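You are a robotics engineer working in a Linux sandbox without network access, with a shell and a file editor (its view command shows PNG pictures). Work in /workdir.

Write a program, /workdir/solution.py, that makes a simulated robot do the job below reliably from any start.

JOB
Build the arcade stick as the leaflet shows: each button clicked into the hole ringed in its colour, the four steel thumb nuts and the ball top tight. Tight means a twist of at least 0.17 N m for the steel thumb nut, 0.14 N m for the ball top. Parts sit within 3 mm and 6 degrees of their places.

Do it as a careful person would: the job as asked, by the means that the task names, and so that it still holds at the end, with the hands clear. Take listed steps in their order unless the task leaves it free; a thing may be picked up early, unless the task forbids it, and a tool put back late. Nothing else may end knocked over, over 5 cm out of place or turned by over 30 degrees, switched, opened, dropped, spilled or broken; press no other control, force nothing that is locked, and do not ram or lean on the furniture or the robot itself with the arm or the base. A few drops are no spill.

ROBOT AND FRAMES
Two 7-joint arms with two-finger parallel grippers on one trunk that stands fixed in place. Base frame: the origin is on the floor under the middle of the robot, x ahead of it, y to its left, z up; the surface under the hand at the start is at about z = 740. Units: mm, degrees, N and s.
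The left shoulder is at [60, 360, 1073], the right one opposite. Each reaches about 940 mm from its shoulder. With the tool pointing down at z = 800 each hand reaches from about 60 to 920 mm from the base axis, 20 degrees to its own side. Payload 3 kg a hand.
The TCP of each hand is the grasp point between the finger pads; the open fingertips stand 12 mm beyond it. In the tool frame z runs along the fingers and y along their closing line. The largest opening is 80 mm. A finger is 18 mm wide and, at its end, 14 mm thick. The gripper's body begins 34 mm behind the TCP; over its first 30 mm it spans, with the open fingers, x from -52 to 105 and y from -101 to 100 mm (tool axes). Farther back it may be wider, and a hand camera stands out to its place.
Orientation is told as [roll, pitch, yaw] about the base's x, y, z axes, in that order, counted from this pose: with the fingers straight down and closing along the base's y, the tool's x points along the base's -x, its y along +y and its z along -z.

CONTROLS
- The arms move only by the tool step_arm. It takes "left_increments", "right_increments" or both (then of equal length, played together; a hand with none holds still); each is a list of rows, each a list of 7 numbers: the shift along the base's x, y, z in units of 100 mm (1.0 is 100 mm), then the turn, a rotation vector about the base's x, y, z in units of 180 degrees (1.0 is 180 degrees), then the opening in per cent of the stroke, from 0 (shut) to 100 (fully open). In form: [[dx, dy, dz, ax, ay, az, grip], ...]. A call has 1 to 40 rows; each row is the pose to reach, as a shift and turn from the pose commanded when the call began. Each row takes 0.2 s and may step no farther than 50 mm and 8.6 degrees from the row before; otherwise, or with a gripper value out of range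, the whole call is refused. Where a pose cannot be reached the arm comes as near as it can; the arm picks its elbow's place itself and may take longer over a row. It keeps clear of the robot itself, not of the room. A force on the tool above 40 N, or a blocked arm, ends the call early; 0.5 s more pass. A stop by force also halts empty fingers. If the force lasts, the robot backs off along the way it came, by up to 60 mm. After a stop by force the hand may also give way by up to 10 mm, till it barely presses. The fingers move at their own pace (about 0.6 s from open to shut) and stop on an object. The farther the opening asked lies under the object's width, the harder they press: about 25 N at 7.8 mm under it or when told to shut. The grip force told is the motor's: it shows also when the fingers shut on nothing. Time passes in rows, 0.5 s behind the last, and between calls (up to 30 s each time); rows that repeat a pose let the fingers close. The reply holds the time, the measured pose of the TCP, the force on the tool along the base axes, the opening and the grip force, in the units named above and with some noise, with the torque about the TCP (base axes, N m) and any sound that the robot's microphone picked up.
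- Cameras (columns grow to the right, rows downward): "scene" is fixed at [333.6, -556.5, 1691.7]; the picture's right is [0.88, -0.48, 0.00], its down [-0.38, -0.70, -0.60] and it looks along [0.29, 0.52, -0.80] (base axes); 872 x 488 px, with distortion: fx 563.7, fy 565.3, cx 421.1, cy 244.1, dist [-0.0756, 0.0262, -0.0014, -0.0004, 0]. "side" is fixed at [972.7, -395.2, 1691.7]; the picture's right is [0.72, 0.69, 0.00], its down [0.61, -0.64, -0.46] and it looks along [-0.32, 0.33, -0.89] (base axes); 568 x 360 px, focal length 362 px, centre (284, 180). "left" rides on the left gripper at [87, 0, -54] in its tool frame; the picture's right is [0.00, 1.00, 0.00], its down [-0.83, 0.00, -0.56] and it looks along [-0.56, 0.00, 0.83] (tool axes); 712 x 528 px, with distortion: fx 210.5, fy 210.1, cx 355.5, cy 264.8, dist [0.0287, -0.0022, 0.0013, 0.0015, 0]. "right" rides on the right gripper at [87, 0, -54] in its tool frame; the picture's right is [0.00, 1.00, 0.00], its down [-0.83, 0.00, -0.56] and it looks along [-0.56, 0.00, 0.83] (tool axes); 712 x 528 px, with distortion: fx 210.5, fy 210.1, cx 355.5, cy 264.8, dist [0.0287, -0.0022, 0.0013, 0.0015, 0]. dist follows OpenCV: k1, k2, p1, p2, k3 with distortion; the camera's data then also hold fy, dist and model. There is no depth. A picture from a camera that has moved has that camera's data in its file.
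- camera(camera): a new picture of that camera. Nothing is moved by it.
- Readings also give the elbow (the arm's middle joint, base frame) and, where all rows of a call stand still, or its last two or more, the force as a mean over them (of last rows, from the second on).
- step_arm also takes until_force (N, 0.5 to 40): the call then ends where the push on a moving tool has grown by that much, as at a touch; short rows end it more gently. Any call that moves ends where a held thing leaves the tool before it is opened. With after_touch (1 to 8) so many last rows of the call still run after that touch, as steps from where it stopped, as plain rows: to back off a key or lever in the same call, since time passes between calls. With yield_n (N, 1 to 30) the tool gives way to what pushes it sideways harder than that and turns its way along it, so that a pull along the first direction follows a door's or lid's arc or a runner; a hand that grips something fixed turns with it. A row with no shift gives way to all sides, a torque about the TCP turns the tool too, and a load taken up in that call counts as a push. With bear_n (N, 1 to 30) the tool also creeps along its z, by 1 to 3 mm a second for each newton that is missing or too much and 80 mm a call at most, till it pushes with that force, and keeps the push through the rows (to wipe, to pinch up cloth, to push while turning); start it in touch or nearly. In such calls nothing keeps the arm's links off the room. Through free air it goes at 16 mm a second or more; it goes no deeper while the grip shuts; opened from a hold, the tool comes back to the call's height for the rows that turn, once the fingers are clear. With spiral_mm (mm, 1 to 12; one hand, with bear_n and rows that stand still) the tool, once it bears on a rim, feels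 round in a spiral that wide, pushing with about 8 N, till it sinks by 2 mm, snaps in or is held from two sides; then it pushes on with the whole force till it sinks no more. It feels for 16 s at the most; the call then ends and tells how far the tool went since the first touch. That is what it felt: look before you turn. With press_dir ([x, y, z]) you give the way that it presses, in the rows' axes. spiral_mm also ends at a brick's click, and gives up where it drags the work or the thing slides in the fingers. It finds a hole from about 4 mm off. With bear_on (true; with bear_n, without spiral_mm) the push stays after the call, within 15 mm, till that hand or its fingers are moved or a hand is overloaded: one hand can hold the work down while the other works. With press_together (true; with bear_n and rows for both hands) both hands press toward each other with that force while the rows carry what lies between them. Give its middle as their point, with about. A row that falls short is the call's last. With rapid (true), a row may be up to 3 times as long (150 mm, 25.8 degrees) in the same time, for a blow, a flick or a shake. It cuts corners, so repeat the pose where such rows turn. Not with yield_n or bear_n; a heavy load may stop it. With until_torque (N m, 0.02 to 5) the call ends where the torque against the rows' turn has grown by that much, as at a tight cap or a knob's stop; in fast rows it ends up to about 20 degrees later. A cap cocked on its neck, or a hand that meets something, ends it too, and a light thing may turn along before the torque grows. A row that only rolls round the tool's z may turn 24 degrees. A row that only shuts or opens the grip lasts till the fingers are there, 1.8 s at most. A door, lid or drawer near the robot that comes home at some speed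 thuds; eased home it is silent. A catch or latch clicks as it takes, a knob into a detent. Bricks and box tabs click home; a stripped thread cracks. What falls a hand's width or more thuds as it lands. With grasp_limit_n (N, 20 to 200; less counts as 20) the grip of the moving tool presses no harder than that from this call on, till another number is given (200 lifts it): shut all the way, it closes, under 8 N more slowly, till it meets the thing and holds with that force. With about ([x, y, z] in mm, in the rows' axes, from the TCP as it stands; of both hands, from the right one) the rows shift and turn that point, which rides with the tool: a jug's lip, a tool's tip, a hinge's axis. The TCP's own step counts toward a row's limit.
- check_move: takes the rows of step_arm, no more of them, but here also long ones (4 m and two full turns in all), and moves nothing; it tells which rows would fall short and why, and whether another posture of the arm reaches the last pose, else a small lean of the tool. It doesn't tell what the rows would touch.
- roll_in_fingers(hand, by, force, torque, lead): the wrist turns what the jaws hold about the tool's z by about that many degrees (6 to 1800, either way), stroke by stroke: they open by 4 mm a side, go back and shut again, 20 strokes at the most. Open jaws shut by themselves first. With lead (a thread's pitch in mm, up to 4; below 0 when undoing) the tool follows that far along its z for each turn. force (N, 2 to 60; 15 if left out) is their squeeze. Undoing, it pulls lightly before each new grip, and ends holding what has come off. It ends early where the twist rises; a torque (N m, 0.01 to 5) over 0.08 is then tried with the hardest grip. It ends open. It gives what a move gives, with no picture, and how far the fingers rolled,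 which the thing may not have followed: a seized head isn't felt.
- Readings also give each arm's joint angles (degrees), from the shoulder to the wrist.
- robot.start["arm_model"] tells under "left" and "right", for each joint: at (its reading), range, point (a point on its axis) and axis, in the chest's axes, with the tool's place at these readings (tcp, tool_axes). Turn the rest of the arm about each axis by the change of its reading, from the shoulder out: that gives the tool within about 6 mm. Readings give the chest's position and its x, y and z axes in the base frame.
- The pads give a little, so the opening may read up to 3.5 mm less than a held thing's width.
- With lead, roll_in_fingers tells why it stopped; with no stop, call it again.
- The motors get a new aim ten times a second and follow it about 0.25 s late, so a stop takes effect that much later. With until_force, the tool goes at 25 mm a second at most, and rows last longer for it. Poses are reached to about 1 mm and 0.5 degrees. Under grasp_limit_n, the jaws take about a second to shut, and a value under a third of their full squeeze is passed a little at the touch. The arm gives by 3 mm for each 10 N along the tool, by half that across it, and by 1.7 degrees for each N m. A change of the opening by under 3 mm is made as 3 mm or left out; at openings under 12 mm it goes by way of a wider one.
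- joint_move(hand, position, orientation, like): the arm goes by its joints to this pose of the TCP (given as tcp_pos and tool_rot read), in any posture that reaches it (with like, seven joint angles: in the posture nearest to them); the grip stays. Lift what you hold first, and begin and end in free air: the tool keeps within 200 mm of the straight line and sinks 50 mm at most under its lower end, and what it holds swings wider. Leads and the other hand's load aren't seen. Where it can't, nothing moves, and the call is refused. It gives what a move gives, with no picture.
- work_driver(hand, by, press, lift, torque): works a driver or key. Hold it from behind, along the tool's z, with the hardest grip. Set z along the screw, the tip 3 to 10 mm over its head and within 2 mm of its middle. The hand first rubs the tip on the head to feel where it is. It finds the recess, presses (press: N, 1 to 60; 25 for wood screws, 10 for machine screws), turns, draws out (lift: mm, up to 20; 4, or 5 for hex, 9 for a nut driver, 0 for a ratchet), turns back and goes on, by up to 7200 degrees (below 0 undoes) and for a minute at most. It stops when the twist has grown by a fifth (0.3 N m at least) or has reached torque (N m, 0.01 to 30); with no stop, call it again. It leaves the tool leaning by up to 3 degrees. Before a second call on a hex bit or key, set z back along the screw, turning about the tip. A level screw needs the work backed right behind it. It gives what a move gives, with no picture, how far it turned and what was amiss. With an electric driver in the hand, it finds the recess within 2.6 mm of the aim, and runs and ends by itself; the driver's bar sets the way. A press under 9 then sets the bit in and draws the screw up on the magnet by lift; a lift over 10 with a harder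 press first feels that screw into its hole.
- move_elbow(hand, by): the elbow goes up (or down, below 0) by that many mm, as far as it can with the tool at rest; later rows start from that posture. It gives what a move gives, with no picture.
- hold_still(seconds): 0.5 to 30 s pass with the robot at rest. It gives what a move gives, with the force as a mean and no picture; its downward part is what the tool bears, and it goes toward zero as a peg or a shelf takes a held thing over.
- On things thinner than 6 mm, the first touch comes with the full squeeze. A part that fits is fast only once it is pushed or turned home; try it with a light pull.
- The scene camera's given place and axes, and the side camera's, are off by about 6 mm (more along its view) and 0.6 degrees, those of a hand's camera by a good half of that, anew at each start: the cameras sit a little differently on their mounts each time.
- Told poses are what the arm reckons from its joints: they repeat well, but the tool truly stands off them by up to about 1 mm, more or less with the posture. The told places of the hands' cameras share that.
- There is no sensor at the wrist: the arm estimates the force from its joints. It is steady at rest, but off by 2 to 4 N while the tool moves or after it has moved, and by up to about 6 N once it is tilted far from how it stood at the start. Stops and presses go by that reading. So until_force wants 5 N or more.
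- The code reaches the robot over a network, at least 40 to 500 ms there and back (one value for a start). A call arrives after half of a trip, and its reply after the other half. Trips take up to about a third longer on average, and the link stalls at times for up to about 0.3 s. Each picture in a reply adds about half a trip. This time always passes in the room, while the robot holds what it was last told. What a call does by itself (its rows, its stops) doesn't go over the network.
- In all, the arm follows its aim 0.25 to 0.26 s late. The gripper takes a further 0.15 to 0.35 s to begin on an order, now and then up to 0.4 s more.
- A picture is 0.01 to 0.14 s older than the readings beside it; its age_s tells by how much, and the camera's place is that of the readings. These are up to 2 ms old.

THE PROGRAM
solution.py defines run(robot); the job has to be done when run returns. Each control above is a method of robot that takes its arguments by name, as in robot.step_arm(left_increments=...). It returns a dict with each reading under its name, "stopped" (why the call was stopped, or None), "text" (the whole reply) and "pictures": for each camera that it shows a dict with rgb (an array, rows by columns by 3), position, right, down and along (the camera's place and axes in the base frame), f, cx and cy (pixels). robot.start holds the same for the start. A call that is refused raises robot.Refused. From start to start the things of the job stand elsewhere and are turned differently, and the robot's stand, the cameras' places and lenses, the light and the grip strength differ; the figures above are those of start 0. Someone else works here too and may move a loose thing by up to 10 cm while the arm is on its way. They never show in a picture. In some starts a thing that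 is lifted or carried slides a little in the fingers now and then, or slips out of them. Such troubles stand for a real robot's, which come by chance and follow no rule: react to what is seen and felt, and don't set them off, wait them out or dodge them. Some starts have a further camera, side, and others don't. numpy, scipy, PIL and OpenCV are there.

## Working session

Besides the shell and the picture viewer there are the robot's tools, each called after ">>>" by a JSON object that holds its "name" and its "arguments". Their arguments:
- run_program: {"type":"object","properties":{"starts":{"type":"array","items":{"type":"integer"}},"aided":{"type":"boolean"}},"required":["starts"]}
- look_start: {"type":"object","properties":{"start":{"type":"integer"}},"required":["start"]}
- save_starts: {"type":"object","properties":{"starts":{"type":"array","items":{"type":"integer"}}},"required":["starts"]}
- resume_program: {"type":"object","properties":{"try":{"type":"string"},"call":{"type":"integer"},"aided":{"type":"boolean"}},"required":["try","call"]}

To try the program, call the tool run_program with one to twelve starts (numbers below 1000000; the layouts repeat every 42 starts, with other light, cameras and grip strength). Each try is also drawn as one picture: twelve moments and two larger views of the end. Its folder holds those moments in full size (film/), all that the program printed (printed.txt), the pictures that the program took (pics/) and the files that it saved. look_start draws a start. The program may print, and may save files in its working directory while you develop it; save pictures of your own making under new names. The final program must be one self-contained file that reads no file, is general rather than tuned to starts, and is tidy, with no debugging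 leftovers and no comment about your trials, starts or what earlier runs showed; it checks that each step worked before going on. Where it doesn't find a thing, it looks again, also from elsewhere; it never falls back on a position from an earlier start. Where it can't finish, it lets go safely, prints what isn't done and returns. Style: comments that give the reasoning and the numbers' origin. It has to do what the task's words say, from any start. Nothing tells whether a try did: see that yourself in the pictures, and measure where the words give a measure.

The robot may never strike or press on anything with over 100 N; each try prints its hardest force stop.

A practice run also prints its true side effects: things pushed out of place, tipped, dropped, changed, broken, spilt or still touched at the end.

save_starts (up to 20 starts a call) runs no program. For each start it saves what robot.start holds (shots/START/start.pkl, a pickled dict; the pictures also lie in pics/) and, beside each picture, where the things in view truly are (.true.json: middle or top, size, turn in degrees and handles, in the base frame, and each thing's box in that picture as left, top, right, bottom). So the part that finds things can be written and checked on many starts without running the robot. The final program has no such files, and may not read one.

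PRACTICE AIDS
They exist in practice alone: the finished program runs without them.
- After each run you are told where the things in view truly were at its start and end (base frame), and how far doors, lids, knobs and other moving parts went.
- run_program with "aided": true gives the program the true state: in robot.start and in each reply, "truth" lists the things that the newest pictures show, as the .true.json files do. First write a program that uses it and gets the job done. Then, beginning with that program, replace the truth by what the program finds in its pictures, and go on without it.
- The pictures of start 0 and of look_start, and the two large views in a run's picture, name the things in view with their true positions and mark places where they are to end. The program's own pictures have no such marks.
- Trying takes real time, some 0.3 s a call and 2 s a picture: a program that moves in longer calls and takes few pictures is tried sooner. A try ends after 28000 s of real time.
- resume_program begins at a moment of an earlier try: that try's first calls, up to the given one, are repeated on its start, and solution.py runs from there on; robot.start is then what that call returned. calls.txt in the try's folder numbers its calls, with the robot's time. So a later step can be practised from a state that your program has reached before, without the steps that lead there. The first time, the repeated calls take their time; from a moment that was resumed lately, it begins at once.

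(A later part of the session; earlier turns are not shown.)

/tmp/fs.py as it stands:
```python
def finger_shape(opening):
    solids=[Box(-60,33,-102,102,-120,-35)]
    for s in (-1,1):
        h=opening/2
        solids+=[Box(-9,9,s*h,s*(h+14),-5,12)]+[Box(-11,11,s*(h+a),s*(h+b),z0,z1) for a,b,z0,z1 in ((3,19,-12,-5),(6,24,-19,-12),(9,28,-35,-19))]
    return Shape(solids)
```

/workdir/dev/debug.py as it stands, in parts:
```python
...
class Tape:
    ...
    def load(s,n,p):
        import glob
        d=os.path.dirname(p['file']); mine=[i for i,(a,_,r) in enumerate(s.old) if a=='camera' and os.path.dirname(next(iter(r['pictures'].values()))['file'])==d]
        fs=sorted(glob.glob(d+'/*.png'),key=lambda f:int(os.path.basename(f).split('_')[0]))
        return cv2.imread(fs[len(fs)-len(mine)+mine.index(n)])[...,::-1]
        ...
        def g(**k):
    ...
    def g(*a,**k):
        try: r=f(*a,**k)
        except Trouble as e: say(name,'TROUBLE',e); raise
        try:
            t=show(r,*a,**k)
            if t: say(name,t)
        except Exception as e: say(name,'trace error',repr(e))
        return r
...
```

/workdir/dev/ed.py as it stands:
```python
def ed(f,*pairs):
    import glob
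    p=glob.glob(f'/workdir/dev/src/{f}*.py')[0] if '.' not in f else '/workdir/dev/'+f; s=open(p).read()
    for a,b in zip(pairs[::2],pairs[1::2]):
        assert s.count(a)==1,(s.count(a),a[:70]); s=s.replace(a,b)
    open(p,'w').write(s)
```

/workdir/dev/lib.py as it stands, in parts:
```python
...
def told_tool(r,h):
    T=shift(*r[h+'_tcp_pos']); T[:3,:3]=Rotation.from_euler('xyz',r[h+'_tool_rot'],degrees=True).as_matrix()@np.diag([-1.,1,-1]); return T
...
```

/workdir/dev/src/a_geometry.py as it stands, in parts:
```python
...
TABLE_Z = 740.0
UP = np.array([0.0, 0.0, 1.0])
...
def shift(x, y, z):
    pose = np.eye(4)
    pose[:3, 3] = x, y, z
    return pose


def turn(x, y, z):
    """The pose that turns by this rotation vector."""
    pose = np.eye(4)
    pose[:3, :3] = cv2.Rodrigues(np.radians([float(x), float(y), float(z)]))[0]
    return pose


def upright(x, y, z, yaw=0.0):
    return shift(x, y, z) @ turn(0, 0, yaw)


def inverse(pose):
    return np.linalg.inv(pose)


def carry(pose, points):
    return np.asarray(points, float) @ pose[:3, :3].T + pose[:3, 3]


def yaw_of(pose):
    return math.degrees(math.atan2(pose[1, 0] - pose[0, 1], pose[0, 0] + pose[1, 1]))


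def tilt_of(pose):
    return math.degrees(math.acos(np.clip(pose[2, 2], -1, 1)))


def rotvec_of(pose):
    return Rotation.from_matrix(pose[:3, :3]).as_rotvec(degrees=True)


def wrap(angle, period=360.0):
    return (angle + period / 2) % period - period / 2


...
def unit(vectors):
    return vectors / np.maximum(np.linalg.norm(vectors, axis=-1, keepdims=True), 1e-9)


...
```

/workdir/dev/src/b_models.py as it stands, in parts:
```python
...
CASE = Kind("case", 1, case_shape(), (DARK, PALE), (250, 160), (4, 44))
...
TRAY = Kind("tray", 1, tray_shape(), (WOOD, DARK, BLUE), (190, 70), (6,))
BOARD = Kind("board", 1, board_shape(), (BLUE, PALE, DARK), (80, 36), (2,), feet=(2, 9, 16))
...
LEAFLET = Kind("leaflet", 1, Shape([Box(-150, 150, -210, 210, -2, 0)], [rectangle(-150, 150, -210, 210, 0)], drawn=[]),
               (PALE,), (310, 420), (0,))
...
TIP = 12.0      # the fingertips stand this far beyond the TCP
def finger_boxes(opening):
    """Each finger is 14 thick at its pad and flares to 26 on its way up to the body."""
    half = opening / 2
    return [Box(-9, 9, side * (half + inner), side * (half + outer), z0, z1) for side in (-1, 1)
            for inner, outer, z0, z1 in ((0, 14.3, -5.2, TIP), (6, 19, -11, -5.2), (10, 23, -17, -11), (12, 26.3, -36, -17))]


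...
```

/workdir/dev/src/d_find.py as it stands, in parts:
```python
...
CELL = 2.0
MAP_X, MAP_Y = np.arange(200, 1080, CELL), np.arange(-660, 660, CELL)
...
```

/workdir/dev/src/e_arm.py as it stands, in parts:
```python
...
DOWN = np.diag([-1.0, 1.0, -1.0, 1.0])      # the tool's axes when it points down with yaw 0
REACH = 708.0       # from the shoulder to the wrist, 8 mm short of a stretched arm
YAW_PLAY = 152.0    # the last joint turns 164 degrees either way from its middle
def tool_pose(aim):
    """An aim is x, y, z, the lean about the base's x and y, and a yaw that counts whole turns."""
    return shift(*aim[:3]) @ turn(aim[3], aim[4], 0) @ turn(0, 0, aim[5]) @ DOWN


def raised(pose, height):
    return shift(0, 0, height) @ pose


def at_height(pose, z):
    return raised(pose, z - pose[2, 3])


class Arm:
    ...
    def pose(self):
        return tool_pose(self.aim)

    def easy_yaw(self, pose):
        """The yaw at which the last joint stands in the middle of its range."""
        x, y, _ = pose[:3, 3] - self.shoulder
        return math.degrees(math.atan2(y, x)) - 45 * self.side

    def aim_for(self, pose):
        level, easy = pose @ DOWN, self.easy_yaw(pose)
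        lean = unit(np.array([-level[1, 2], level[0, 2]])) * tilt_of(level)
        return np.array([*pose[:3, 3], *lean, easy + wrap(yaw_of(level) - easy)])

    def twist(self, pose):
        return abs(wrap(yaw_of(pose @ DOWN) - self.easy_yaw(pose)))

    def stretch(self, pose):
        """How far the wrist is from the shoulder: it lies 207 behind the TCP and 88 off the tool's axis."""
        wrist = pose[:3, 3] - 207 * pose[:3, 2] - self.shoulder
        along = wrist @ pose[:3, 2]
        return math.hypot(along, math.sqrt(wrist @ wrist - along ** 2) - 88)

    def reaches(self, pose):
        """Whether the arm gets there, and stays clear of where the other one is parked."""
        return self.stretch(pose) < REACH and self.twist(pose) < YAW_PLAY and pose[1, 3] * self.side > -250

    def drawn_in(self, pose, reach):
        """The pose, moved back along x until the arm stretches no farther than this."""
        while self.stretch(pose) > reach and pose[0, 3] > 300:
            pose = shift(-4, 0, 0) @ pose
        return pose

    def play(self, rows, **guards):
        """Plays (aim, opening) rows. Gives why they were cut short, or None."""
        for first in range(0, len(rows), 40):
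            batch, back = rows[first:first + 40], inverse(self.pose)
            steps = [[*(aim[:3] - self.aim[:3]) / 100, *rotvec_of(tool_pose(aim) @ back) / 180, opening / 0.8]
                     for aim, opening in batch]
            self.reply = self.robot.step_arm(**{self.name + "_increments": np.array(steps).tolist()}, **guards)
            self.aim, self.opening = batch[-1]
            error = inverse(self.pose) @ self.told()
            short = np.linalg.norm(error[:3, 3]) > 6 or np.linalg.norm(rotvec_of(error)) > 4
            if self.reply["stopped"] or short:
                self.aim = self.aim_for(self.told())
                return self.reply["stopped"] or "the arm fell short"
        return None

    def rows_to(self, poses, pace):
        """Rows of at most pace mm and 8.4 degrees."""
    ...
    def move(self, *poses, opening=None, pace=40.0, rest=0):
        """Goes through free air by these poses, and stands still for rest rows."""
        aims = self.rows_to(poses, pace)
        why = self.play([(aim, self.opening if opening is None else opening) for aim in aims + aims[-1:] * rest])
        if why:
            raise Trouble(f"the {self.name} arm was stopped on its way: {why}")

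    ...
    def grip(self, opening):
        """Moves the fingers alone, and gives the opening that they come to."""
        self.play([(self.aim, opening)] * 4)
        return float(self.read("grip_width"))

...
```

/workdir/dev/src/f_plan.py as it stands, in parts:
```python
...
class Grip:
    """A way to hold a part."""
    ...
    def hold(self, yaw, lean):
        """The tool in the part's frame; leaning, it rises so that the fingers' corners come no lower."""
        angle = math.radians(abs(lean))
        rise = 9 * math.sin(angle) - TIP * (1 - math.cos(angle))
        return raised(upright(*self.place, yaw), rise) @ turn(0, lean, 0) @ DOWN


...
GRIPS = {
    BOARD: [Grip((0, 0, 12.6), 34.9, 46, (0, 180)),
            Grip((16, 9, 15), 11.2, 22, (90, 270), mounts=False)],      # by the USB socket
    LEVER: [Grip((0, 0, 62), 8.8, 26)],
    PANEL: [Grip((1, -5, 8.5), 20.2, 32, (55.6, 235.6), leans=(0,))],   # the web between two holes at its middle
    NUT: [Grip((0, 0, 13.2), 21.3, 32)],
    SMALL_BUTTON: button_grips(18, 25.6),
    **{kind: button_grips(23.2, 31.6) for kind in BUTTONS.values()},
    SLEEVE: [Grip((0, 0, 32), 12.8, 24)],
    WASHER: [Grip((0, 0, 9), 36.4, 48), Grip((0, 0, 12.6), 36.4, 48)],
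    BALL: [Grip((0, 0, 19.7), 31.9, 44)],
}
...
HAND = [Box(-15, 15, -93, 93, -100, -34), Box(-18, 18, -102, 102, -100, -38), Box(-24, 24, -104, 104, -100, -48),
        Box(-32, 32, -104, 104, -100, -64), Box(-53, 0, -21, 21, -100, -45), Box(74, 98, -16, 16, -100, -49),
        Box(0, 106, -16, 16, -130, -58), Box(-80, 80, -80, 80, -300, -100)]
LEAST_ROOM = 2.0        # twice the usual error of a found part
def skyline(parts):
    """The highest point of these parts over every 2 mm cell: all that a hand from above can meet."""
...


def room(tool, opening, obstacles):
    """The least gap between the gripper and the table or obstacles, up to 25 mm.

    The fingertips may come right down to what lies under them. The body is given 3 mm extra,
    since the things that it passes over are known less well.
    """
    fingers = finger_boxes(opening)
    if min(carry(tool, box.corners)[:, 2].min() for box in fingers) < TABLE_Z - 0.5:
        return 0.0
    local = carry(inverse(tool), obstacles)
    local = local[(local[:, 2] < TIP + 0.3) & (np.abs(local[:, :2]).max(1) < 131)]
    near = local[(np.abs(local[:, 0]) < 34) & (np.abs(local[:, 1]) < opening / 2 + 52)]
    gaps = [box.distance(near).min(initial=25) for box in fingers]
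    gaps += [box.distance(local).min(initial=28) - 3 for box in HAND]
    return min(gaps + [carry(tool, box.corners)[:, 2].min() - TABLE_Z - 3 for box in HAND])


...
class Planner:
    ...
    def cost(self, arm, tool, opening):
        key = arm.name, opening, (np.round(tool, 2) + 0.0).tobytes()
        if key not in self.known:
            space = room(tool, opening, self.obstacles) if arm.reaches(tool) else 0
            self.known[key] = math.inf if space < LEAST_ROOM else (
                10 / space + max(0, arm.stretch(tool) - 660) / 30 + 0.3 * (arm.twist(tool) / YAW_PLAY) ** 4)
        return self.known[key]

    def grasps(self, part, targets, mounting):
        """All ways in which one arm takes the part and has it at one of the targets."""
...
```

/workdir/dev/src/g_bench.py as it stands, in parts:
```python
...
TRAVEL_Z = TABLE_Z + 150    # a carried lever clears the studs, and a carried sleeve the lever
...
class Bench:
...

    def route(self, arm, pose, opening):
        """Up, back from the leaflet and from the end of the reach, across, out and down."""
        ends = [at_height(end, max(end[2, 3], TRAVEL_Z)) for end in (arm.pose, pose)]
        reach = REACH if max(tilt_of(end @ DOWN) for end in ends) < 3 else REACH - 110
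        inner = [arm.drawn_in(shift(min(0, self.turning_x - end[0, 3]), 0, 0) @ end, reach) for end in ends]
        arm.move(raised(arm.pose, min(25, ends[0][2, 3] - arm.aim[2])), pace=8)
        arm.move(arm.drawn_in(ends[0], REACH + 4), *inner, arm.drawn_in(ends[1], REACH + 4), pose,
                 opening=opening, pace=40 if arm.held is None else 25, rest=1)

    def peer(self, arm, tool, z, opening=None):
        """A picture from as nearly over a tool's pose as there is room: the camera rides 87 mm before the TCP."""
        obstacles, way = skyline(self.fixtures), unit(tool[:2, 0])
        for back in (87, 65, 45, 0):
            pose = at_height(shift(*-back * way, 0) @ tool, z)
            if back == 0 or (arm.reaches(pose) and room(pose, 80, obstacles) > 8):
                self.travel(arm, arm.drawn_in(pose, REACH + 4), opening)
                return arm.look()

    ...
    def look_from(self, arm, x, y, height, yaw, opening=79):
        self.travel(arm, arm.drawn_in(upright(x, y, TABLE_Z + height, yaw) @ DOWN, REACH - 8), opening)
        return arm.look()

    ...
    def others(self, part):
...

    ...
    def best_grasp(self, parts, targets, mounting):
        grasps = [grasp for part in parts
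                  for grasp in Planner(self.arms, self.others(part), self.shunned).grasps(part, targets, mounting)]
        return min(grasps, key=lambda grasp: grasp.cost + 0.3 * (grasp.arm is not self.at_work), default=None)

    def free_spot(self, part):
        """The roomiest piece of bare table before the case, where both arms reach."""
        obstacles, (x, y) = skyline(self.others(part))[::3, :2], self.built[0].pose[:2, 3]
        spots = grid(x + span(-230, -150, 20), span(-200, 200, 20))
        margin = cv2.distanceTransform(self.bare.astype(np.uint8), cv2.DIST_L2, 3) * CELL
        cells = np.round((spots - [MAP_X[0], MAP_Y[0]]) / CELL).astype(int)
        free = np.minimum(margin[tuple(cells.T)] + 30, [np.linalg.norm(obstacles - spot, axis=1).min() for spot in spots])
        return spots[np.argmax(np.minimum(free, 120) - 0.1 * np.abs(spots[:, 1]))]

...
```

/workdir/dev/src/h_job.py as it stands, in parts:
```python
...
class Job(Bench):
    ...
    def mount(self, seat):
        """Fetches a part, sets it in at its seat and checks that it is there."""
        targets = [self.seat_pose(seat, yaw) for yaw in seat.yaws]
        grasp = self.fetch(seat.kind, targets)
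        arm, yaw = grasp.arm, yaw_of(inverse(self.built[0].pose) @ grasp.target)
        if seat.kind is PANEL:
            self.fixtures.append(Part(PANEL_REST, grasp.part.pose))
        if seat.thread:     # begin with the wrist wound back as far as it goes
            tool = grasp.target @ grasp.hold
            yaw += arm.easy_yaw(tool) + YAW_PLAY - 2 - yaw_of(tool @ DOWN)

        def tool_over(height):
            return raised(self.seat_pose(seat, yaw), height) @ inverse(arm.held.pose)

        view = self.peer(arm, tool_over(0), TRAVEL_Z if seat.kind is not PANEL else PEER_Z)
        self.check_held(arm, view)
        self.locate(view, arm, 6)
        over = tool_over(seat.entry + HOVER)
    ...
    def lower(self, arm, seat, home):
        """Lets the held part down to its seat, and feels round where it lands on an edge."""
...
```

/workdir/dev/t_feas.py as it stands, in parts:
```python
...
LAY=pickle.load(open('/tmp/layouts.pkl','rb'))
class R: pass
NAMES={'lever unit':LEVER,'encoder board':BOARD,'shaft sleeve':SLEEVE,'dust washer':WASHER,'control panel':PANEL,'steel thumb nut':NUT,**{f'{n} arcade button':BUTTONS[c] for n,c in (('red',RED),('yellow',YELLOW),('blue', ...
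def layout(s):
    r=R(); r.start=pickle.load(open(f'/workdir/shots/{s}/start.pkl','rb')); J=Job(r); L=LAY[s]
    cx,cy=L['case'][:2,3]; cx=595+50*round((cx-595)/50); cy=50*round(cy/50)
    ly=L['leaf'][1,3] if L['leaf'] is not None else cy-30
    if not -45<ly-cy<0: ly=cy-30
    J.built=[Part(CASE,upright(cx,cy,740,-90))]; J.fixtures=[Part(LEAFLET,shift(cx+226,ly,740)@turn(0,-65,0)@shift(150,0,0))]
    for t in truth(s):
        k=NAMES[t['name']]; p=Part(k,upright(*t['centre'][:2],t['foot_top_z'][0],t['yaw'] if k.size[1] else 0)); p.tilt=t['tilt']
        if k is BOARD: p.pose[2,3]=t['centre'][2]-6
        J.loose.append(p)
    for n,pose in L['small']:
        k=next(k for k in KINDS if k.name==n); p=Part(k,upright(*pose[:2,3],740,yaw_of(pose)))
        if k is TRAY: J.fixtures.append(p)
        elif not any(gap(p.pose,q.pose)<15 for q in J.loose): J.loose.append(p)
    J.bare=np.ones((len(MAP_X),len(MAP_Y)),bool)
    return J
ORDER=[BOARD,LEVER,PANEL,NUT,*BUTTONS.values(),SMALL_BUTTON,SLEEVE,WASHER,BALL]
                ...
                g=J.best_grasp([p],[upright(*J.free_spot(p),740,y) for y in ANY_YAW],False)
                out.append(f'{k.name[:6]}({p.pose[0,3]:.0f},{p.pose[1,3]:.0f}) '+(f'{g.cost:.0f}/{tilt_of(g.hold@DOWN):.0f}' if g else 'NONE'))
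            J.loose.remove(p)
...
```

```bash
cd /workdir/dev; cat > t7.py <<'E'
from t_feas import *
for s,xy in ((16,(907,-353)),(19,(922,-239)),(29,(939,-289)),(5,(936,-346)),(25,(910,-321))):
    J=layout(s); p=min(J.loose,key=lambda p:np.linalg.norm(p.pose[:2,3]-xy)); print(s,p.kind.name,'leaflet foot x',J.built[0].pose[0,3]+226,'right edge',J.fixtures[0].pose[1,3]-210)
    obs=skyline([q for q in J.others(p) if q.kind in (LEAFLET,CASE,TRAY) or ORDER.index(q.kind)>=ORDER.index(p.kind)]); arm=J.arms[0]; g=GRIPS[p.kind][-1]; out=[]
    for yaw in range(0,360,15):
        for lean in range(-35,51,5):
            T=p.pose@g.hold(yaw,lean)
            if arm.stretch(T)<716: out.append((round(room(T,g.opening,obs),1),round(arm.stretch(T)),round(arm.twist(T)),yaw,lean))
    print('  ',sorted(out)[::-1][:14])
E
python3 t7.py
```

```text
16 thumb nut leaflet foot x 821.0 right edge -272.9370819909086
   [(np.float64(17.8), 707, 180, 225, 35), (np.float64(14.5), 712, 180, 225, 30), (np.float64(9.4), 702, 180, 225, 40), (np.float64(-1.8), 699, 180, 225, 45), (np.float64(-1.8), 685, 165, 210, 45), (np.float64(-2.6), 689, 165, 210, 40), (np.float64(-5.6), 694, 165, 210, 35), (np.float64(-6.5), 700, 165, 210, 30), (np.float64(-7.8), 708, 165, 210, 25), (np.float64(-7.8), 708, 15, 30, -25), (np.float64(-10.2), 696, 180, 225, 50), (np.float64(-10.2), 683, 165, 210, 50), (np.float64(-11.6), 700, 15, 30, -30), (np.float64(-12.0), 679, 150, 195, 50)]
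19 thumb nut leaflet foot x 871.0 right edge -183.4
   [(np.float64(8.3), 712, 157, 210, 35), (np.float64(7.5), 707, 157, 210, 40), (np.float64(3.0), 704, 157, 210, 45), (np.float64(-1.6), 702, 142, 195, 45), (np.float64(-1.7), 713, 172, 225, 45), (np.float64(-2.9), 712, 23, 30, -35), (np.float64(-2.9), 702, 157, 210, 50), (np.float64(-3.2), 704, 142, 195, 40), (np.float64(-4.4), 711, 172, 225, 50), (np.float64(-4.6), 708, 142, 195, 35), (np.float64(-7.3), 715, 142, 195, 30), (np.float64(-7.7), 702, 142, 195, 50), (np.float64(-11.4), 702, 127, 180, 50), (np.float64(-12.8), 702, 127, 180, 45)]
29 ball top leaflet foot x 871.0 right edge -189.4
   [(np.float64(13.9), 714, 160, 210, 45), (np.float64(7.6), 712, 160, 210, 50), (np.float64(3.6), 710, 145, 195, 50), (np.float64(1.7), 710, 145, 195, 45), (np.float64(1.0), 713, 145, 195, 40), (np.float64(-7.5), 712, 130, 180, 40), (np.float64(-7.5), 710, 130, 180, 50), (np.float64(-7.5), 710, 130, 180, 45), (np.float64(-18.8), 715, 115, 165, 40), (np.float64(-19.7), 712, 115, 165, 45), (np.float64(-20.2), 710, 115, 165, 50)]
5 red button leaflet foot x 871.0 right edge -253.4
   [(np.float64(22.5), 713, 164, 210, 40), (np.float64(12.2), 709, 164, 210, 45), (np.float64(2.7), 704, 149, 195, 45), (np.float64(2.3), 707, 164, 210, 50), (np.float64(1.2), 707, 149, 195, 40), (np.float64(-0.4), 703, 149, 195, 50), (np.float64(-1.1), 712, 149, 195, 35), (np.float64(-1.1), 712, 31, 15, -35), (np.float64(-12.4), 705, 134, 180, 40), (np.float64(-12.4), 703, 134, 180, 50), (np.float64(-12.4), 703, 134, 180, 45), (np.float64(-14.4), 710, 134, 180, 35), (np.float64(-14.4), 710, 46, 0, -35), (np.float64(-17.0), 714, 104, 150, 40)]
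25 white button leaflet foot x 821.0 right edge -237.23095735831436
   [(np.float64(25.0), 700, 177, 225, 40), (np.float64(22.3), 705, 177, 225, 35), (np.float64(20.2), 697, 177, 225, 45), (np.float64(18.9), 711, 177, 225, 30), (np.float64(18.9), 711, 3, 45, -30), (np.float64(13.9), 694, 177, 225, 50), (np.float64(9.9), 705, 3, 45, -35), (np.float64(5.8), 682, 162, 210, 50), (np.float64(3.2), 684, 162, 210, 45), (np.float64(1.5), 688, 162, 210, 40), (np.float64(-0.9), 693, 162, 210, 35), (np.float64(-0.9), 693, 18, 30, -35), (np.float64(-4.3), 700, 162, 210, 30), (np.float64(-4.3), 700, 18, 30, -30)]
```

```bash
cd /workdir/dev; cat > t8.py <<'E'
from lib import *
rows=[]
for d in sorted(glob.glob('/workdir/runs/0[23]*')):
    try: log=pickle.load(open(d+'/log.pkl','rb'))
    except Exception: continue
    for n,k,r in log:
        if n!='step_arm': continue
        for h,side in (('left',1),('right',-1)):
            if h+'_increments' not in k: continue
            T=told_tool(r,h); sh=np.array([60,360*side,1073.]); w=T[:3,3]-207*T[:3,2]
            def tw(p):
                u=(p-w)@T[:3,:3]; return math.degrees(math.atan2(u[1],u[0]))
            al=(w-sh)@T[:3,2]; st=math.hypot(al,np.sqrt((w-sh)@(w-sh)-al*al)-88)
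            e=np.array(r[h+'_elbow']); ax=unit(w-sh); up=unit(UP-ax*ax[2]); off=e-sh
            rows.append((side,round(tilt_of(T@DOWN)),round(st),round(r[h+'_joint angles'][6]),round(tw(sh)),round(tw(e)),round(math.degrees(math.atan2(off@np.cross(up,ax),off@up))),round(off@ax),round(np.hypot(off@up,off@np.cross(up,ax)))))
R=np.array(sorted(set(rows)))
print('side tilt stretch j7 tw(shoulder) tw(elbow) swivel along perp')
for r in R[R[:,1]>8][::2]: print(*r)
U=R[R[:,1]<2]
for side in (1,-1):
    u=U[U[:,0]==side]; print(side,np.percentile(wrap(u[:,3]-u[:,4]),[1,10,50,90,99]),np.percentile(wrap(u[:,3]+u[:,4]),[1,10,50,90,99]),'swivel',np.percentile(u[:,6],[1,10,50,90,99]),u[:,3].min(),u[:,3].max())
st=pickle.load(open('/workdir/shots/0/start.pkl','rb'))['arm_model']
for h in st:
    if isinstance(st[h],dict): print(h,[j['range'] for j in st[h]['joints']] if 'joints' in st[h] else st[h])
E
python3 t8.py
```

```text
side tilt stretch j7 tw(shoulder) tw(elbow) swivel along perp
-1 15 436 -72 47 61 0 182 271
-1 15 443 -74 48 61 -1 189 266
-1 15 520 -117 96 110 6 218 243
-1 15 521 -117 96 110 6 218 242
-1 16 430 -72 47 61 1 178 274
1 18 689 -135 -152 -143 33 314 91
1 20 438 -22 -45 -28 10 159 285
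1 20 443 -20 -45 -27 11 164 283
1 20 451 49 93 59 -67 154 287
1 21 680 -132 -151 -141 31 310 103
1 21 684 -133 -151 -142 32 312 98
1 21 689 -133 -151 -142 33 314 90
1 25 312 114 46 103 57 47 323
1 30 329 24 97 33 -83 54 322
1 30 489 51 93 60 -70 178 273
1 35 294 116 57 108 65 14 326
1 42 368 23 70 36 -84 118 305
1 44 542 54 93 63 -65 210 250
1 46 548 -6 24 0 -52 212 249
1 49 291 118 85 114 77 -10 326
1 56 301 -207 -123 160 -98 18 326
1 [-41. -11.   9.  29.  36.] [-171. -117.   32.   97.  131.] swivel [-58. -16.   8.  22.  46.] -175 96
-1 [-177.  -151.3   -4.   117.   171. ] [-25. -16.   0.  18.  41.] swivel [-59. -26.   0.  23.  43.] -195 119
left {'at': [10.06, -2.19, 5.06, 130.19, 0.24, 51.97, 14.93], 'range': [[-164.0, 164.0], [-99.0, 99.0], [-164.0, 164.0], [6.0, 174.0], [-164.0, 164.0], [-33.0, 179.0], [-209.0, 119.0]], 'point': [[60.0, 360.0, 0.0], [60.0, 360.0, 0.0], [48.1, 362.1, 315.8], [127.7, 340.6, 318.9], [469.0, 249.0, 147.4], [469.0, 249.0, 147.4], [554.0, 226.3, 40.5]], 'axis': [[0.0, 0.0, -1.0], [0.1747, 0.9846, 0.0], [0.0376, -0.0067, -0.9993], [0.2607, 0.9654, 0.0034], [-0.7612, 0.2034, 0.6158], [0.2582, 0.9661, 0.0], [-0.0003, 0.0001, 1.0]], 'slides': [False, False, False, False, False, False, False], 'tcp': [554.1, 226.3, -59.5], 'tool_axes': [[-1.0, 0.0005, -0.0003], [0.0005, 1.0, -0.0001], [0.0003, -0.0001, -1.0]]}
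right {'at': [9.49, -17.1, 7.92, 142.48, 2.87, 54.52, 15.36], 'range': [[-164.0, 164.0], [-99.0, 99.0], [-164.0, 164.0], [6.0, 174.0], [-164.0, 164.0], [-33.0, 179.0], [-209.0, 119.0]], 'point': [[60.0, -360.0, 0.0], [60.0, -360.0, 0.0], [-31.7, -375.3, 302.0], [43.5, -351.2, 326.1], [389.9, -251.5, 170.2], [389.9, -251.5, 170.2], [474.7, -228.1, 63.1]], 'axis': [[0.0, 0.0, 1.0], [-0.1649, 0.9863, 0.0], [-0.29, -0.0485, 0.9558], [-0.2932, 0.9552, -0.0405], [0.7849, 0.2163, -0.5807], [-0.2655, 0.9641, 0.0003], [-0.0004, 0.0002, -1.0]], 'slides': [False, False, False, False, False, False, False], 'tcp': [474.7, -228.1, -36.9], 'tool_axes': [[-1.0, -0.0007, 0.0004], [-0.0007, 1.0, 0.0002], [-0.0004, 0.0002, -1.0]]}
```

```bash
cd /workdir/dev; python3 - <<'E'
from ed import ed
ed('e','''REACH = 708.0       # from the shoulder to the wrist, 8 mm short of a stretched arm''','''REACH = 714.0       # from the shoulder to the wrist, 2 mm short of a stretched arm''',
'''    def easy_yaw(self, pose):
        """The yaw at which the last joint stands in the middle of its range."""
        x, y, _ = pose[:3, 3] - self.shoulder
        return math.degrees(math.atan2(y, x)) - 45 * self.side

    def aim_for(self, pose):
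        level, easy = pose @ DOWN, self.easy_yaw(pose)
        lean = unit(np.array([-level[1, 2], level[0, 2]])) * tilt_of(level)
        return np.array([*pose[:3, 3], *lean, easy + wrap(yaw_of(level) - easy)])

    def twist(self, pose):
        return abs(wrap(yaw_of(pose @ DOWN) - self.easy_yaw(pose)))

    def stretch(self, pose):
        """How far the wrist is from the shoulder: it lies 207 behind the TCP and 88 off the tool's axis."""
        wrist = pose[:3, 3] - 207 * pose[:3, 2] - self.shoulder
        along = wrist @ pose[:3, 2]
        return math.hypot(along, math.sqrt(wrist @ wrist - along ** 2) - 88)

    def reaches(self, pose):
        """Whether the arm gets there, and stays clear of where the other one is parked."""
        return self.stretch(pose) < REACH and self.twist(pose) < YAW_PLAY and pose[1, 3] * self.side > -250
''','''    def stretch(self, pose):
        """How far the wrist is from the shoulder: it lies 207 behind the TCP and 88 off the tool's axis."""
        x, y, z = (self.shoulder - pose[:3, 3]) @ pose[:3, :3]
        return math.hypot(math.hypot(x, y) - 88, z + 207)

    def twist(self, pose):
        """About how far the last joint is from the middle of its range. The forearm is taken to
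        come from the shoulder's side, and to slope down the more the elbow is bent."""
        x, y, _ = (self.shoulder + UP * 2 * max(0, REACH - self.stretch(pose)) - pose[:3, 3]) @ pose[:3, :3]
        return wrap(math.degrees(math.atan2(y, x)) + 45 * self.side)

    def aim_for(self, pose):
        level, (x, y, _) = pose @ DOWN, pose[:3, 3] - self.shoulder
        lean = unit(np.array([-level[1, 2], level[0, 2]])) * tilt_of(level)
        wound = math.degrees(math.atan2(y, x)) - 45 * self.side + self.twist(pose)
        return np.array([*pose[:3, 3], *lean, wound + wrap(yaw_of(level) - wound)])

    def reaches(self, pose):
        """Whether the arm should get there, and stays clear of where the other one is parked."""
        return self.stretch(pose) < REACH and abs(self.twist(pose)) < YAW_PLAY and pose[1, 3] * self.side > -250

    def can_follow(self, poses):
        """Asks the robot, which knows its joints' ends, whether a whole way is in reach."""
        aims = self.rows_to(poses, 40)
        steps = self.steps([(aim, self.opening) for aim in aims[::-1][::1 + len(aims) // 40][::-1]])
        return "every row is in reach" in self.robot.check_move(**steps)["text"]
''','''    def play(self, rows, **guards):
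        """Plays (aim, opening) rows. Gives why they were cut short, or None."""
        for first in range(0, len(rows), 40):
            batch, back = rows[first:first + 40], inverse(self.pose)
            steps = [[*(aim[:3] - self.aim[:3]) / 100, *rotvec_of(tool_pose(aim) @ back) / 180, opening / 0.8]
                     for aim, opening in batch]
            self.reply = self.robot.step_arm(**{self.name + "_increments": np.array(steps).tolist()}, **guards)
''','''    def steps(self, rows):
        back = inverse(self.pose)
        steps = [[*(aim[:3] - self.aim[:3]) / 100, *rotvec_of(tool_pose(aim) @ back) / 180, opening / 0.8]
                 for aim, opening in rows]
        return {self.name + "_increments": np.array(steps).tolist()}

    def play(self, rows, **guards):
        """Plays (aim, opening) rows. Gives why they were cut short, or None."""
        for first in range(0, len(rows), 40):
            batch = rows[first:first + 40]
            self.reply = self.robot.step_arm(**self.steps(batch), **guards)
''')
ed('f','''        """The tool in the part's frame; leaning, it rises so that the fingers' corners come no lower."""
        angle = math.radians(abs(lean))
        rise = 9 * math.sin(angle) - TIP * (1 - math.cos(angle))
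        return raised(upright(*self.place, yaw), rise) @ turn(0, lean, 0) @ DOWN
''','''        """The tool in the part's frame. It leans about a point 5 mm up the pads, and rises
        where a finger's corner would come down on what lies under the part."""
        x, y, z = self.place
        angle, floor = math.radians(abs(lean)), min(z - TIP, 3)
        pivot = max(z - TIP + 5, floor + 5 * math.cos(angle) + 9 * math.sin(angle))
        return upright(x, y, pivot, yaw) @ turn(0, lean, 0) @ shift(0, 0, TIP - 5) @ DOWN
''','''    BOARD: [Grip((0, 0, 12.6), 34.9, 46, (0, 180)),
            Grip((16, 9, 15), 11.2, 22, (90, 270), mounts=False)],      # by the USB socket
''','''    BOARD: [Grip((0, 0, 12.6), 34.9, 46, (0, 180)),
            *(Grip((x, 0, 12.6), 34.9, 44, (0, 180), mounts=False) for x in (-24, -12, 12, 24)),
            Grip((16, 9, 15), 11.2, 22, (90, 270), mounts=False),       # by the USB socket
            Grip((-5, -12.5, 16.5), 6.3, 16, (0, 180), mounts=False),   # by the long socket, across and along
            Grip((0, -12.5, 15), 43.3, 54, (90, 270), mounts=False)],
''','NUT: [Grip((0, 0, 13.2), 21.3, 32)],','NUT: [Grip((0, 0, 13.2), 21.3, 32), Grip((0, 0, 18), 21.3, 30, mounts=False)],',
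'SLEEVE: [Grip((0, 0, 32), 12.8, 24)],','SLEEVE: [Grip((0, 0, 32), 12.8, 24), Grip((0, 0, 38), 12.8, 22, mounts=False)],',
'BALL: [Grip((0, 0, 19.7), 31.9, 44)],','BALL: [Grip((0, 0, 19.7), 31.9, 44), Grip((0, 0, 23), 33, 42, mounts=False)],',
'(arm.twist(tool) / YAW_PLAY)','(arm.twist(tool) / YAW_PLAY)',
'''[carry(tool, box.corners)[:, 2].min() - TABLE_Z - 3 for box in HAND]''','''[carry(tool, box.corners)[:, 2].min() - TABLE_Z for box in HAND]''')
ed('g','''    def route(self, arm, pose, opening):
        """Up, back from the leaflet and from the end of the reach, across, out and down."""
        ends = [at_height(end, max(end[2, 3], TRAVEL_Z)) for end in (arm.pose, pose)]
        reach = REACH if max(tilt_of(end @ DOWN) for end in ends) < 3 else REACH - 110
        inner = [arm.drawn_in(shift(min(0, self.turning_x - end[0, 3]), 0, 0) @ end, reach) for end in ends]
        arm.move(raised(arm.pose, min(25, ends[0][2, 3] - arm.aim[2])), pace=8)
        arm.move(arm.drawn_in(ends[0], REACH + 4), *inner, arm.drawn_in(ends[1], REACH + 4), pose,
                 opening=opening, pace=40 if arm.held is None else 25, rest=1)
''','''    def way(self, arm, start, goal):
        """Up, back from the leaflet and from the end of the reach, across, out and down."""
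        ends = [at_height(end, max(end[2, 3], TRAVEL_Z)) for end in (start, goal)]
        reach = REACH - (14 if max(tilt_of(end @ DOWN) for end in ends) < 3 else 110)
        inner = [arm.drawn_in(shift(min(0, self.turning_x - end[0, 3]), 0, 0) @ end, reach) for end in ends]
        return [arm.drawn_in(ends[0], REACH), *inner, arm.drawn_in(ends[1], REACH), goal]

    def route(self, arm, pose, opening):
        if arm.aim[2] < TRAVEL_Z - 1:       # gently out from between things, with the fingers as they are
            arm.move(raised(arm.pose, min(25, TRAVEL_Z - arm.aim[2])), pace=8)
        arm.move(*self.way(arm, arm.pose, pose), opening=opening, pace=40 if arm.held is None else 25, rest=1)
''','arm.drawn_in(pose, REACH + 4), opening)','arm.drawn_in(pose, REACH), opening)','REACH - 8), opening)','REACH - 14), opening)',
'''        return min(grasps, key=lambda grasp: grasp.cost + 0.3 * (grasp.arm is not self.at_work), default=None)
''','''        grasps.sort(key=lambda grasp: grasp.cost + 0.3 * (grasp.arm is not self.at_work))
        return next((grasp for grasp in grasps[:40] if self.workable(grasp)), None)

    def workable(self, grasp):
        """Whether the hand has room all the way down, and the arm can follow the whole errand."""
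        arm, obstacles = grasp.arm, skyline(self.others(grasp.part))
        tools = [pose @ grasp.hold for pose in (grasp.part.pose, grasp.target)]
        if min(room(raised(tool, z), grasp.grip.opening, obstacles) for tool in tools for z in (12, 25, 50)) < LEAST_ROOM:
            return False
        return arm.can_follow(self.way(arm, arm.pose, tools[0]) + self.way(arm, *tools))
''','''        margin = cv2.distanceTransform(self.bare.astype(np.uint8), cv2.DIST_L2, 3) * CELL
''','''        margin = cv2.distanceTransform(self.bare.astype(np.uint8), cv2.DIST_L2, 3) * CELL
''')
ed('h','''            tool = grasp.target @ grasp.hold
            yaw += arm.easy_yaw(tool) + YAW_PLAY - 2 - yaw_of(tool @ DOWN)''','''            yaw += YAW_PLAY - 2 - arm.twist(grasp.target @ grasp.hold)''')
ed('t_feas.py','''J.bare=np.ones((len(MAP_X),len(MAP_Y)),bool)''','''J.bare=np.ones((len(MAP_X),len(MAP_Y)),bool); J.bare[0]=0''','class R: pass','class R:\n    def check_move(s,**k): return {"text":"every row is in reach"}',
'''        if k is BOARD: p.pose[2,3]=t['centre'][2]-6
''','''        if k is BOARD:
            p.pose[2,3]=t['centre'][2]
            tr=[q for n,q in L['small'] if n=='tray']; lo=t['foot_top_z'][0]
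            ax={0:(1,0),4:(1,0),9:(1,0),10:(1,0),15:(1,0),30:(1,0)}.get(s,(1,0))
            p.pose=p.pose@turn(SIGN*t['tilt']*ax[0],SIGN*t['tilt']*ax[1],0)@shift(0,0,-6)
''','ORDER=','SIGN=int(__import__("os").environ.get("SIGN",1))\nORDER=',"f'{g.cost:.0f}/{tilt_of(g.hold@DOWN):.0f}'","f'{g.cost:.0f}/g{GRIPS[k].index(g.grip)}/t{tilt_of(g.part.pose@g.hold@DOWN):.0f}/s{g.arm.stretch(g.part.pose@g.hold):.0f}/w{g.arm.twist(g.part.pose@g.hold):.0f}'")
E
(timeout 570 python3 t_feas.py $(seq 0 20) > /tmp/f1.txt &  timeout 570 python3 t_feas.py $(seq 21 41) > /tmp/f2.txt; wait); cat /tmp/f1.txt /tmp/f2.txt
```

```text
0 [645.  50.] board(817,67) 5/g5/t4/s710/w49 washer(798,-54) 3/g1/t5/s702/w112 4s
1 [595. 100.] board(741,96) NONE white (900,-200) 6/g1/t30/s706/w2 3s
2 [595. 100.] 1s
3 [595.  50.] board(757,28) 4/g5/t13/s661/w-27 thumb (859,-255) 3/g1/t20/s672/w-16 4s
4 [595. 100.] board(748,-76) 3/g5/t7/s648/w40 2s
5 [645.   0.] board(796,19) 3/g7/t5/s702/w69 red bu(936,-346) NONE 4s
6 [595.   0.] board(747,10) 2/g5/t5/s684/w-73 thumb (775,-160) 3/g1/t15/s632/w80 7s
7 [ 595. -100.] thumb (551,-264) 2/g1/t5/s424/w-137 thumb (878,-429) 4/g1/t10/s709/w-40 6s
8 [595.   0.] 1s
9 [595. 100.] board(753,97) 4/g5/t5/s644/w25 2s
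10 [595.   0.] board(709,23) 4/g5/t4/s627/w-104 thumb (659,-189) 3/g1/t0/s546/w44 black (866,-308) 4/g1/t25/s664/w-8 7s
11 [595.   0.] board(745,0) 2/g7/t0/s682/w-73 red bu(864,-309) 4/g1/t20/s671/w-12 5s
12 [595. 100.] board(724,-104) 1/g7/t0/s623/w-74 thumb (609,-61) 3/g1/t10/s636/w-3 sleeve(897,-195) 5/g1/t30/s702/w2 12s
13 [595.  50.] 1s
14 [595.   0.] yellow(895,-316) 5/g1/t25/s702/w8 2s
15 [595.   0.] board(725,-12) 1/g5/t21/s612/w-75 black (809,-247) 3/g1/t15/s631/w-37 5s
16 [595. -50.] board(745,-34) 2/g5/t19/s662/w-11 thumb (907,-353) NONE 4s
17 [595. 100.] thumb (674,-55) 4/g1/t20/s634/w-105 6s
18 [645. 100.] board(801,-45) NONE white (884,-205) 4/g1/t20/s698/w-40 washer(811,-1) 5/g1/t15/s705/w-140 4s
19 [645.  50.] board(689,-194) 1/g6/t0/s570/w-11 thumb (882,-380) 3/g1/t10/s710/w-43 thumb (922,-239) 10/g1/t45/s696/w151 7s
20 [ 645. -100.] board(786,-245) 3/g5/t1/s639/w30 lever(811,28) 3/g0/t10/s702/w47 red bu(903,-473) 5/g1/t20/s710/w-54 5s
21 [595.   0.] board(762,36) 2/g7/t0/s680/w65 thumb (480,98) 2/g1/t10/s523/w77 ball t(860,-351) 3/g1/t15/s679/w-11 11s
22 [595.   0.] board(750,-37) 1/g7/t0/s669/w-68 thumb (881,-343) 4/g1/t20/s689/w-9 6s
23 [595.  50.] 1s
24 [595.  50.] board(733,64) 4/g7/t10/s680/w-13 2s
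25 [595.   0.] white (910,-321) 6/g1/t30/s709/w11 2s
26 [595.   0.] board(753,-11) 2/g5/t5/s681/w-67 thumb (862,-294) 4/g1/t20/s680/w5 6s
27 [595.   0.] board(757,-194) 2/g5/t5/s633/w-35 thumb (883,-325) 4/g1/t20/s700/w6 4s
28 [595. 100.] board(742,134) 2/g1/t5/s599/w63 thumb (877,-240) 4/g1/t15/s708/w-3 sleeve(882,-191) 5/g1/t25/s696/w-2 6s
29 [645.  50.] board(796,-116) 2/g5/t6/s679/w45 washer(800,-66) 3/g1/t5/s698/w-36 ball t(939,-289) NONE 5s
30 [595.   0.] board(760,-24) 5/g5/t4/s696/w-99 2s
31 [595.   0.] board(752,-62) 3/g5/t26/s677/w-24 thumb (869,-347) 3/g1/t10/s706/w3 black (813,-286) 2/g1/t10/s652/w-1 5s
32 [595.   0.] board(741,36) 3/g1/t21/s643/w-46 white (864,-334) 3/g1/t20/s671/w-9 3s
33 [595.   0.] board(776,-177) 2/g5/t14/s627/w-38 2s
34 [595. 100.] board(727,6) 2/g7/t0/s666/w83 3s
35 [595. 100.] board(762,59) 1/g7/t0/s671/w70 yellow(845,-207) 3/g1/t15/s675/w-23 5s
36 [645.   0.] board(797,6) 3/g1/t5/s704/w-20 thumb (720,-175) 3/g1/t5/s616/w-103 sleeve(867,-386) 3/g1/t10/s692/w-43 7s
37 [595.  50.] thumb (872,-320) 3/g1/t10/s701/w-48 3s
38 [595. 100.] board(747,119) 1/g5/t0/s662/w71 thumb (769,-80) 3/g1/t5/s666/w-36 thumb (881,-275) 4/g1/t10/s713/w-51 9s
39 [695. -50.] board(850,-30) NONE lever(840,78) 3/g0/t10/s711/w48 washer(845,-161) 4/g1/t5/s712/w120 4s
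40 [595. -50.] board(745,-76) NONE 2s
41 [595.   0.] board(720,-136) 1/g7/t0/s607/w-65 3s
```

```bash
cd /workdir/dev; cat > t9.py <<'E'
from t_feas import *
rng=np.random.default_rng(0)
def hold(g,yaw,lean,roll,sk=0,off=0,op=None):
    x,y,z=g.place; T=upright(x,y,z-7,yaw+sk)@turn(0,lean,0)@turn(roll,0,0)@shift(0,off,7)@DOWN
    low=min(carry(T,b.corners)[:,2].min() for b in finger_boxes(op or g.opening)[::4]); return raised(T,max(0,min(z-12,3)-low))
for s,xy in ((16,(907,-353)),(19,(922,-239)),(29,(939,-289)),(5,(936,-346)),(25,(910,-321)),(1,(900,-200))):
    J=layout(s); p=min(J.loose,key=lambda p:np.linalg.norm(p.pose[:2,3]-xy)); print(s,p.kind.name)
    obs=skyline([q for q in J.others(p) if q.kind in (LEAFLET,CASE,TRAY) or ORDER.index(q.kind)>=ORDER.index(p.kind)]); arm=J.arms[0]; g=GRIPS[p.kind][-1]
    for name,rolls,offs in (('fine',[0],[0]),('roll10',[-10,10],[0]),('roll20',[-20,20],[0]),('roll30',[-30,30],[0]),('off10',[0],[-10,10]),('off20',[0],[-20,20])):
        out=[]
        for yaw,lean,roll,off in itertools.product(range(0,360,5),range(-35,51,5),rolls,offs):
            op=g.opening+2*abs(off); T=p.pose@upright(0,0,0,yaw)@turn(0,lean,0)@turn(roll,0,0)@DOWN
            if arm.stretch(raised(T,20))>725: continue
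            T=p.pose@hold(g,yaw,lean,roll,0,off,op)
            if arm.stretch(T)<714 and abs(arm.twist(T))<160: out.append((round(float(room(T,op,obs)),1),round(arm.stretch(T)),round(arm.twist(T)),yaw,lean,roll,off))
        print('  ',name,sorted(out)[::-1][:3])
E
timeout 570 python3 t9.py
```

```text
16 thumb nut
   fine [(22.0, 710, -157, 230, 35, 0, 0), (11.2, 713, -149, 235, 40, 0, 0), (11.2, 705, -153, 230, 40, 0, 0)]
   roll10 [(23.6, 698, -158, 235, 30, 10, 0), (23.3, 702, -153, 240, 30, 10, 0), (21.7, 707, -148, 245, 30, 10, 0)]
   roll20 [(22.0, 707, 51, 90, -15, -20, 0), (22.0, 704, 46, 85, -15, -20, 0), (21.1, 711, 57, 95, -15, -20, 0)]
   roll30 [(9.1, 688, 62, 100, -5, -30, 0), (8.9, 686, 55, 95, -5, -30, 0), (8.3, 690, 65, 100, -10, -30, 0)]
   off10 [(25.0, 712, -156, 235, 30, 0, -10), (22.0, 702, -157, 230, 35, 0, -10), (20.1, 708, -152, 235, 35, 0, -10)]
   off20 [(23.0, 704, -156, 235, 30, 0, -20), (22.0, 694, -156, 230, 35, 0, -20), (20.1, 700, -152, 235, 35, 0, -20)]
19 thumb nut
   fine [(5.7, 700, 158, 200, 40, 0, 0), (4.5, 713, 159, 205, 30, 0, 0), (3.6, 696, 151, 195, 45, 0, 0)]
   roll10 [(9.0, 707, 160, 195, 35, -10, 0), (7.4, 699, 156, 190, 40, -10, 0), (5.8, 695, 151, 185, 45, -10, 0)]
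   roll20 [(11.4, 705, 158, 185, 35, -20, 0), (10.1, 698, 156, 180, 40, -20, 0), (7.5, 713, 154, 185, 30, -20, 0)]
   roll30 [(4.5, 708, 153, 175, 30, -30, 0), (4.5, 704, 147, 170, 30, -30, 0), (3.9, 713, 158, 180, 30, -30, 0)]
   off10 [(6.3, 713, -152, 235, 45, 0, -10), (5.8, 713, -8, 35, -30, 0, 10), (5.7, 702, 159, 200, 40, 0, 10)]
   off20 [(5.7, 704, 160, 200, 40, 0, 20), (5.5, 706, -151, 235, 45, 0, -20), (3.6, 699, 154, 195, 45, 0, 20)]
29 ball top
   fine [(4.6, 706, 158, 195, 45, 0, 0), (2.3, 709, 154, 195, 40, 0, 0), (0.1, 705, 150, 190, 50, 0, 0)]
   roll10 [(13.3, 713, -158, 230, 45, 10, 0), (8.2, 706, 157, 185, 45, -10, 0), (7.0, 711, -152, 230, 50, 10, 0)]
   roll20 [(17.6, 712, -160, 240, 35, 20, 0), (15.7, 713, -149, 245, 40, 20, 0), (15.7, 710, -155, 240, 40, 20, 0)]
   roll30 [(10.3, 714, 90, 130, 15, -30, 0), (10.3, 714, 31, 80, -15, -30, 0), (10.3, 714, 1, 60, -15, -30, 0)]
   off10 [(12.8, 708, 159, 195, 45, 0, 10), (11.5, 711, 155, 195, 40, 0, 10), (8.8, 713, -153, 225, 50, 0, -10)]
   off20 [(20.1, 713, 156, 195, 40, 0, 20), (16.9, 711, 147, 190, 40, 0, 20), (15.3, 710, 160, 195, 45, 0, 20)]
5 red button
   fine [(6.8, 711, -15, 20, -35, 0, 0), (-1.1, 709, 158, 195, 35, 0, 0), (-1.1, 709, -22, 15, -35, 0, 0)]
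   roll10 [(14.2, 713, -158, 230, 40, 10, 0), (5.7, 713, -18, 10, -35, 10, 0), (4.8, 707, -159, 225, 45, 10, 0)]
   roll20 [(17.7, 709, -154, 240, 35, 20, 0), (16.6, 711, -158, 240, 30, 20, 0), (14.8, 712, -148, 245, 35, 20, 0)]
   roll30 [(12.3, 714, 53, 95, -5, -30, 0), (12.3, 713, 17, 70, -5, -30, 0), (12.3, 712, 46, 90, -5, -30, 0)]
   off10 [(6.7, 709, -8, 25, -35, 0, 10), (6.3, 709, -160, 220, 45, 0, -10), (4.9, 707, -16, 20, -35, 0, 10)]
   off20 [(10.0, 706, 154, 190, 40, 0, 20), (9.9, 712, -13, 25, -30, 0, 20), (9.1, 711, 152, 190, 35, 0, 20)]
25 white button
   fine [(25.0, 709, -160, 230, 35, 0, 0), (24.8, 712, -151, 235, 40, 0, 0), (24.8, 705, -155, 230, 40, 0, 0)]
   roll10 [(25.0, 712, 26, 65, -25, -10, 0), (25.0, 712, -142, 250, 35, 10, 0), (25.0, 708, 21, 60, -25, -10, 0)]
   roll20 [(24.1, 713, 54, 95, -15, -20, 0), (24.1, 709, 49, 90, -15, -20, 0), (24.1, 706, 43, 85, -15, -20, 0)]
   roll30 [(13.1, 713, 106, 140, 0, -30, 0), (13.1, 713, -74, 320, 0, 30, 0), (13.1, 708, 101, 135, 0, -30, 0)]
   off10 [(25.0, 712, -159, 235, 30, 0, -10), (25.0, 707, -155, 235, 35, 0, -10), (25.0, 701, -159, 230, 35, 0, -10)]
   off20 [(25.0, 704, -158, 235, 30, 0, -20), (25.0, 699, -154, 235, 35, 0, -20), (25.0, 694, -159, 230, 35, 0, -20)]
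1 white button
   fine [(24.8, 711, -154, 240, 40, 0, 0), (24.8, 705, -158, 235, 40, 0, 0), (18.5, 711, 8, 50, -30, 0, 0)]
   roll10 [(25.0, 713, 23, 70, -25, -10, 0), (22.4, 709, 17, 65, -25, -10, 0), (18.3, 706, 11, 60, -25, -10, 0)]
   roll20 [(22.7, 711, 47, 95, -20, -20, 0), (22.7, 707, 42, 90, -20, -20, 0), (22.7, 704, 36, 85, -20, -20, 0)]
   roll30 [(13.1, 705, 92, 135, 0, -30, 0), (13.1, 705, -88, 315, 0, 30, 0), (13.1, 701, 86, 130, 0, -30, 0)]
   off10 [(24.8, 712, -159, 235, 40, 0, 10), (21.5, 697, -158, 235, 40, 0, -10), (19.4, 703, -153, 240, 40, 0, -10)]
   off20 [(18.5, 705, 18, 60, -30, 0, 20), (18.5, 701, 13, 55, -30, 0, 20), (18.3, 708, -158, 230, 45, 0, 20)]
```

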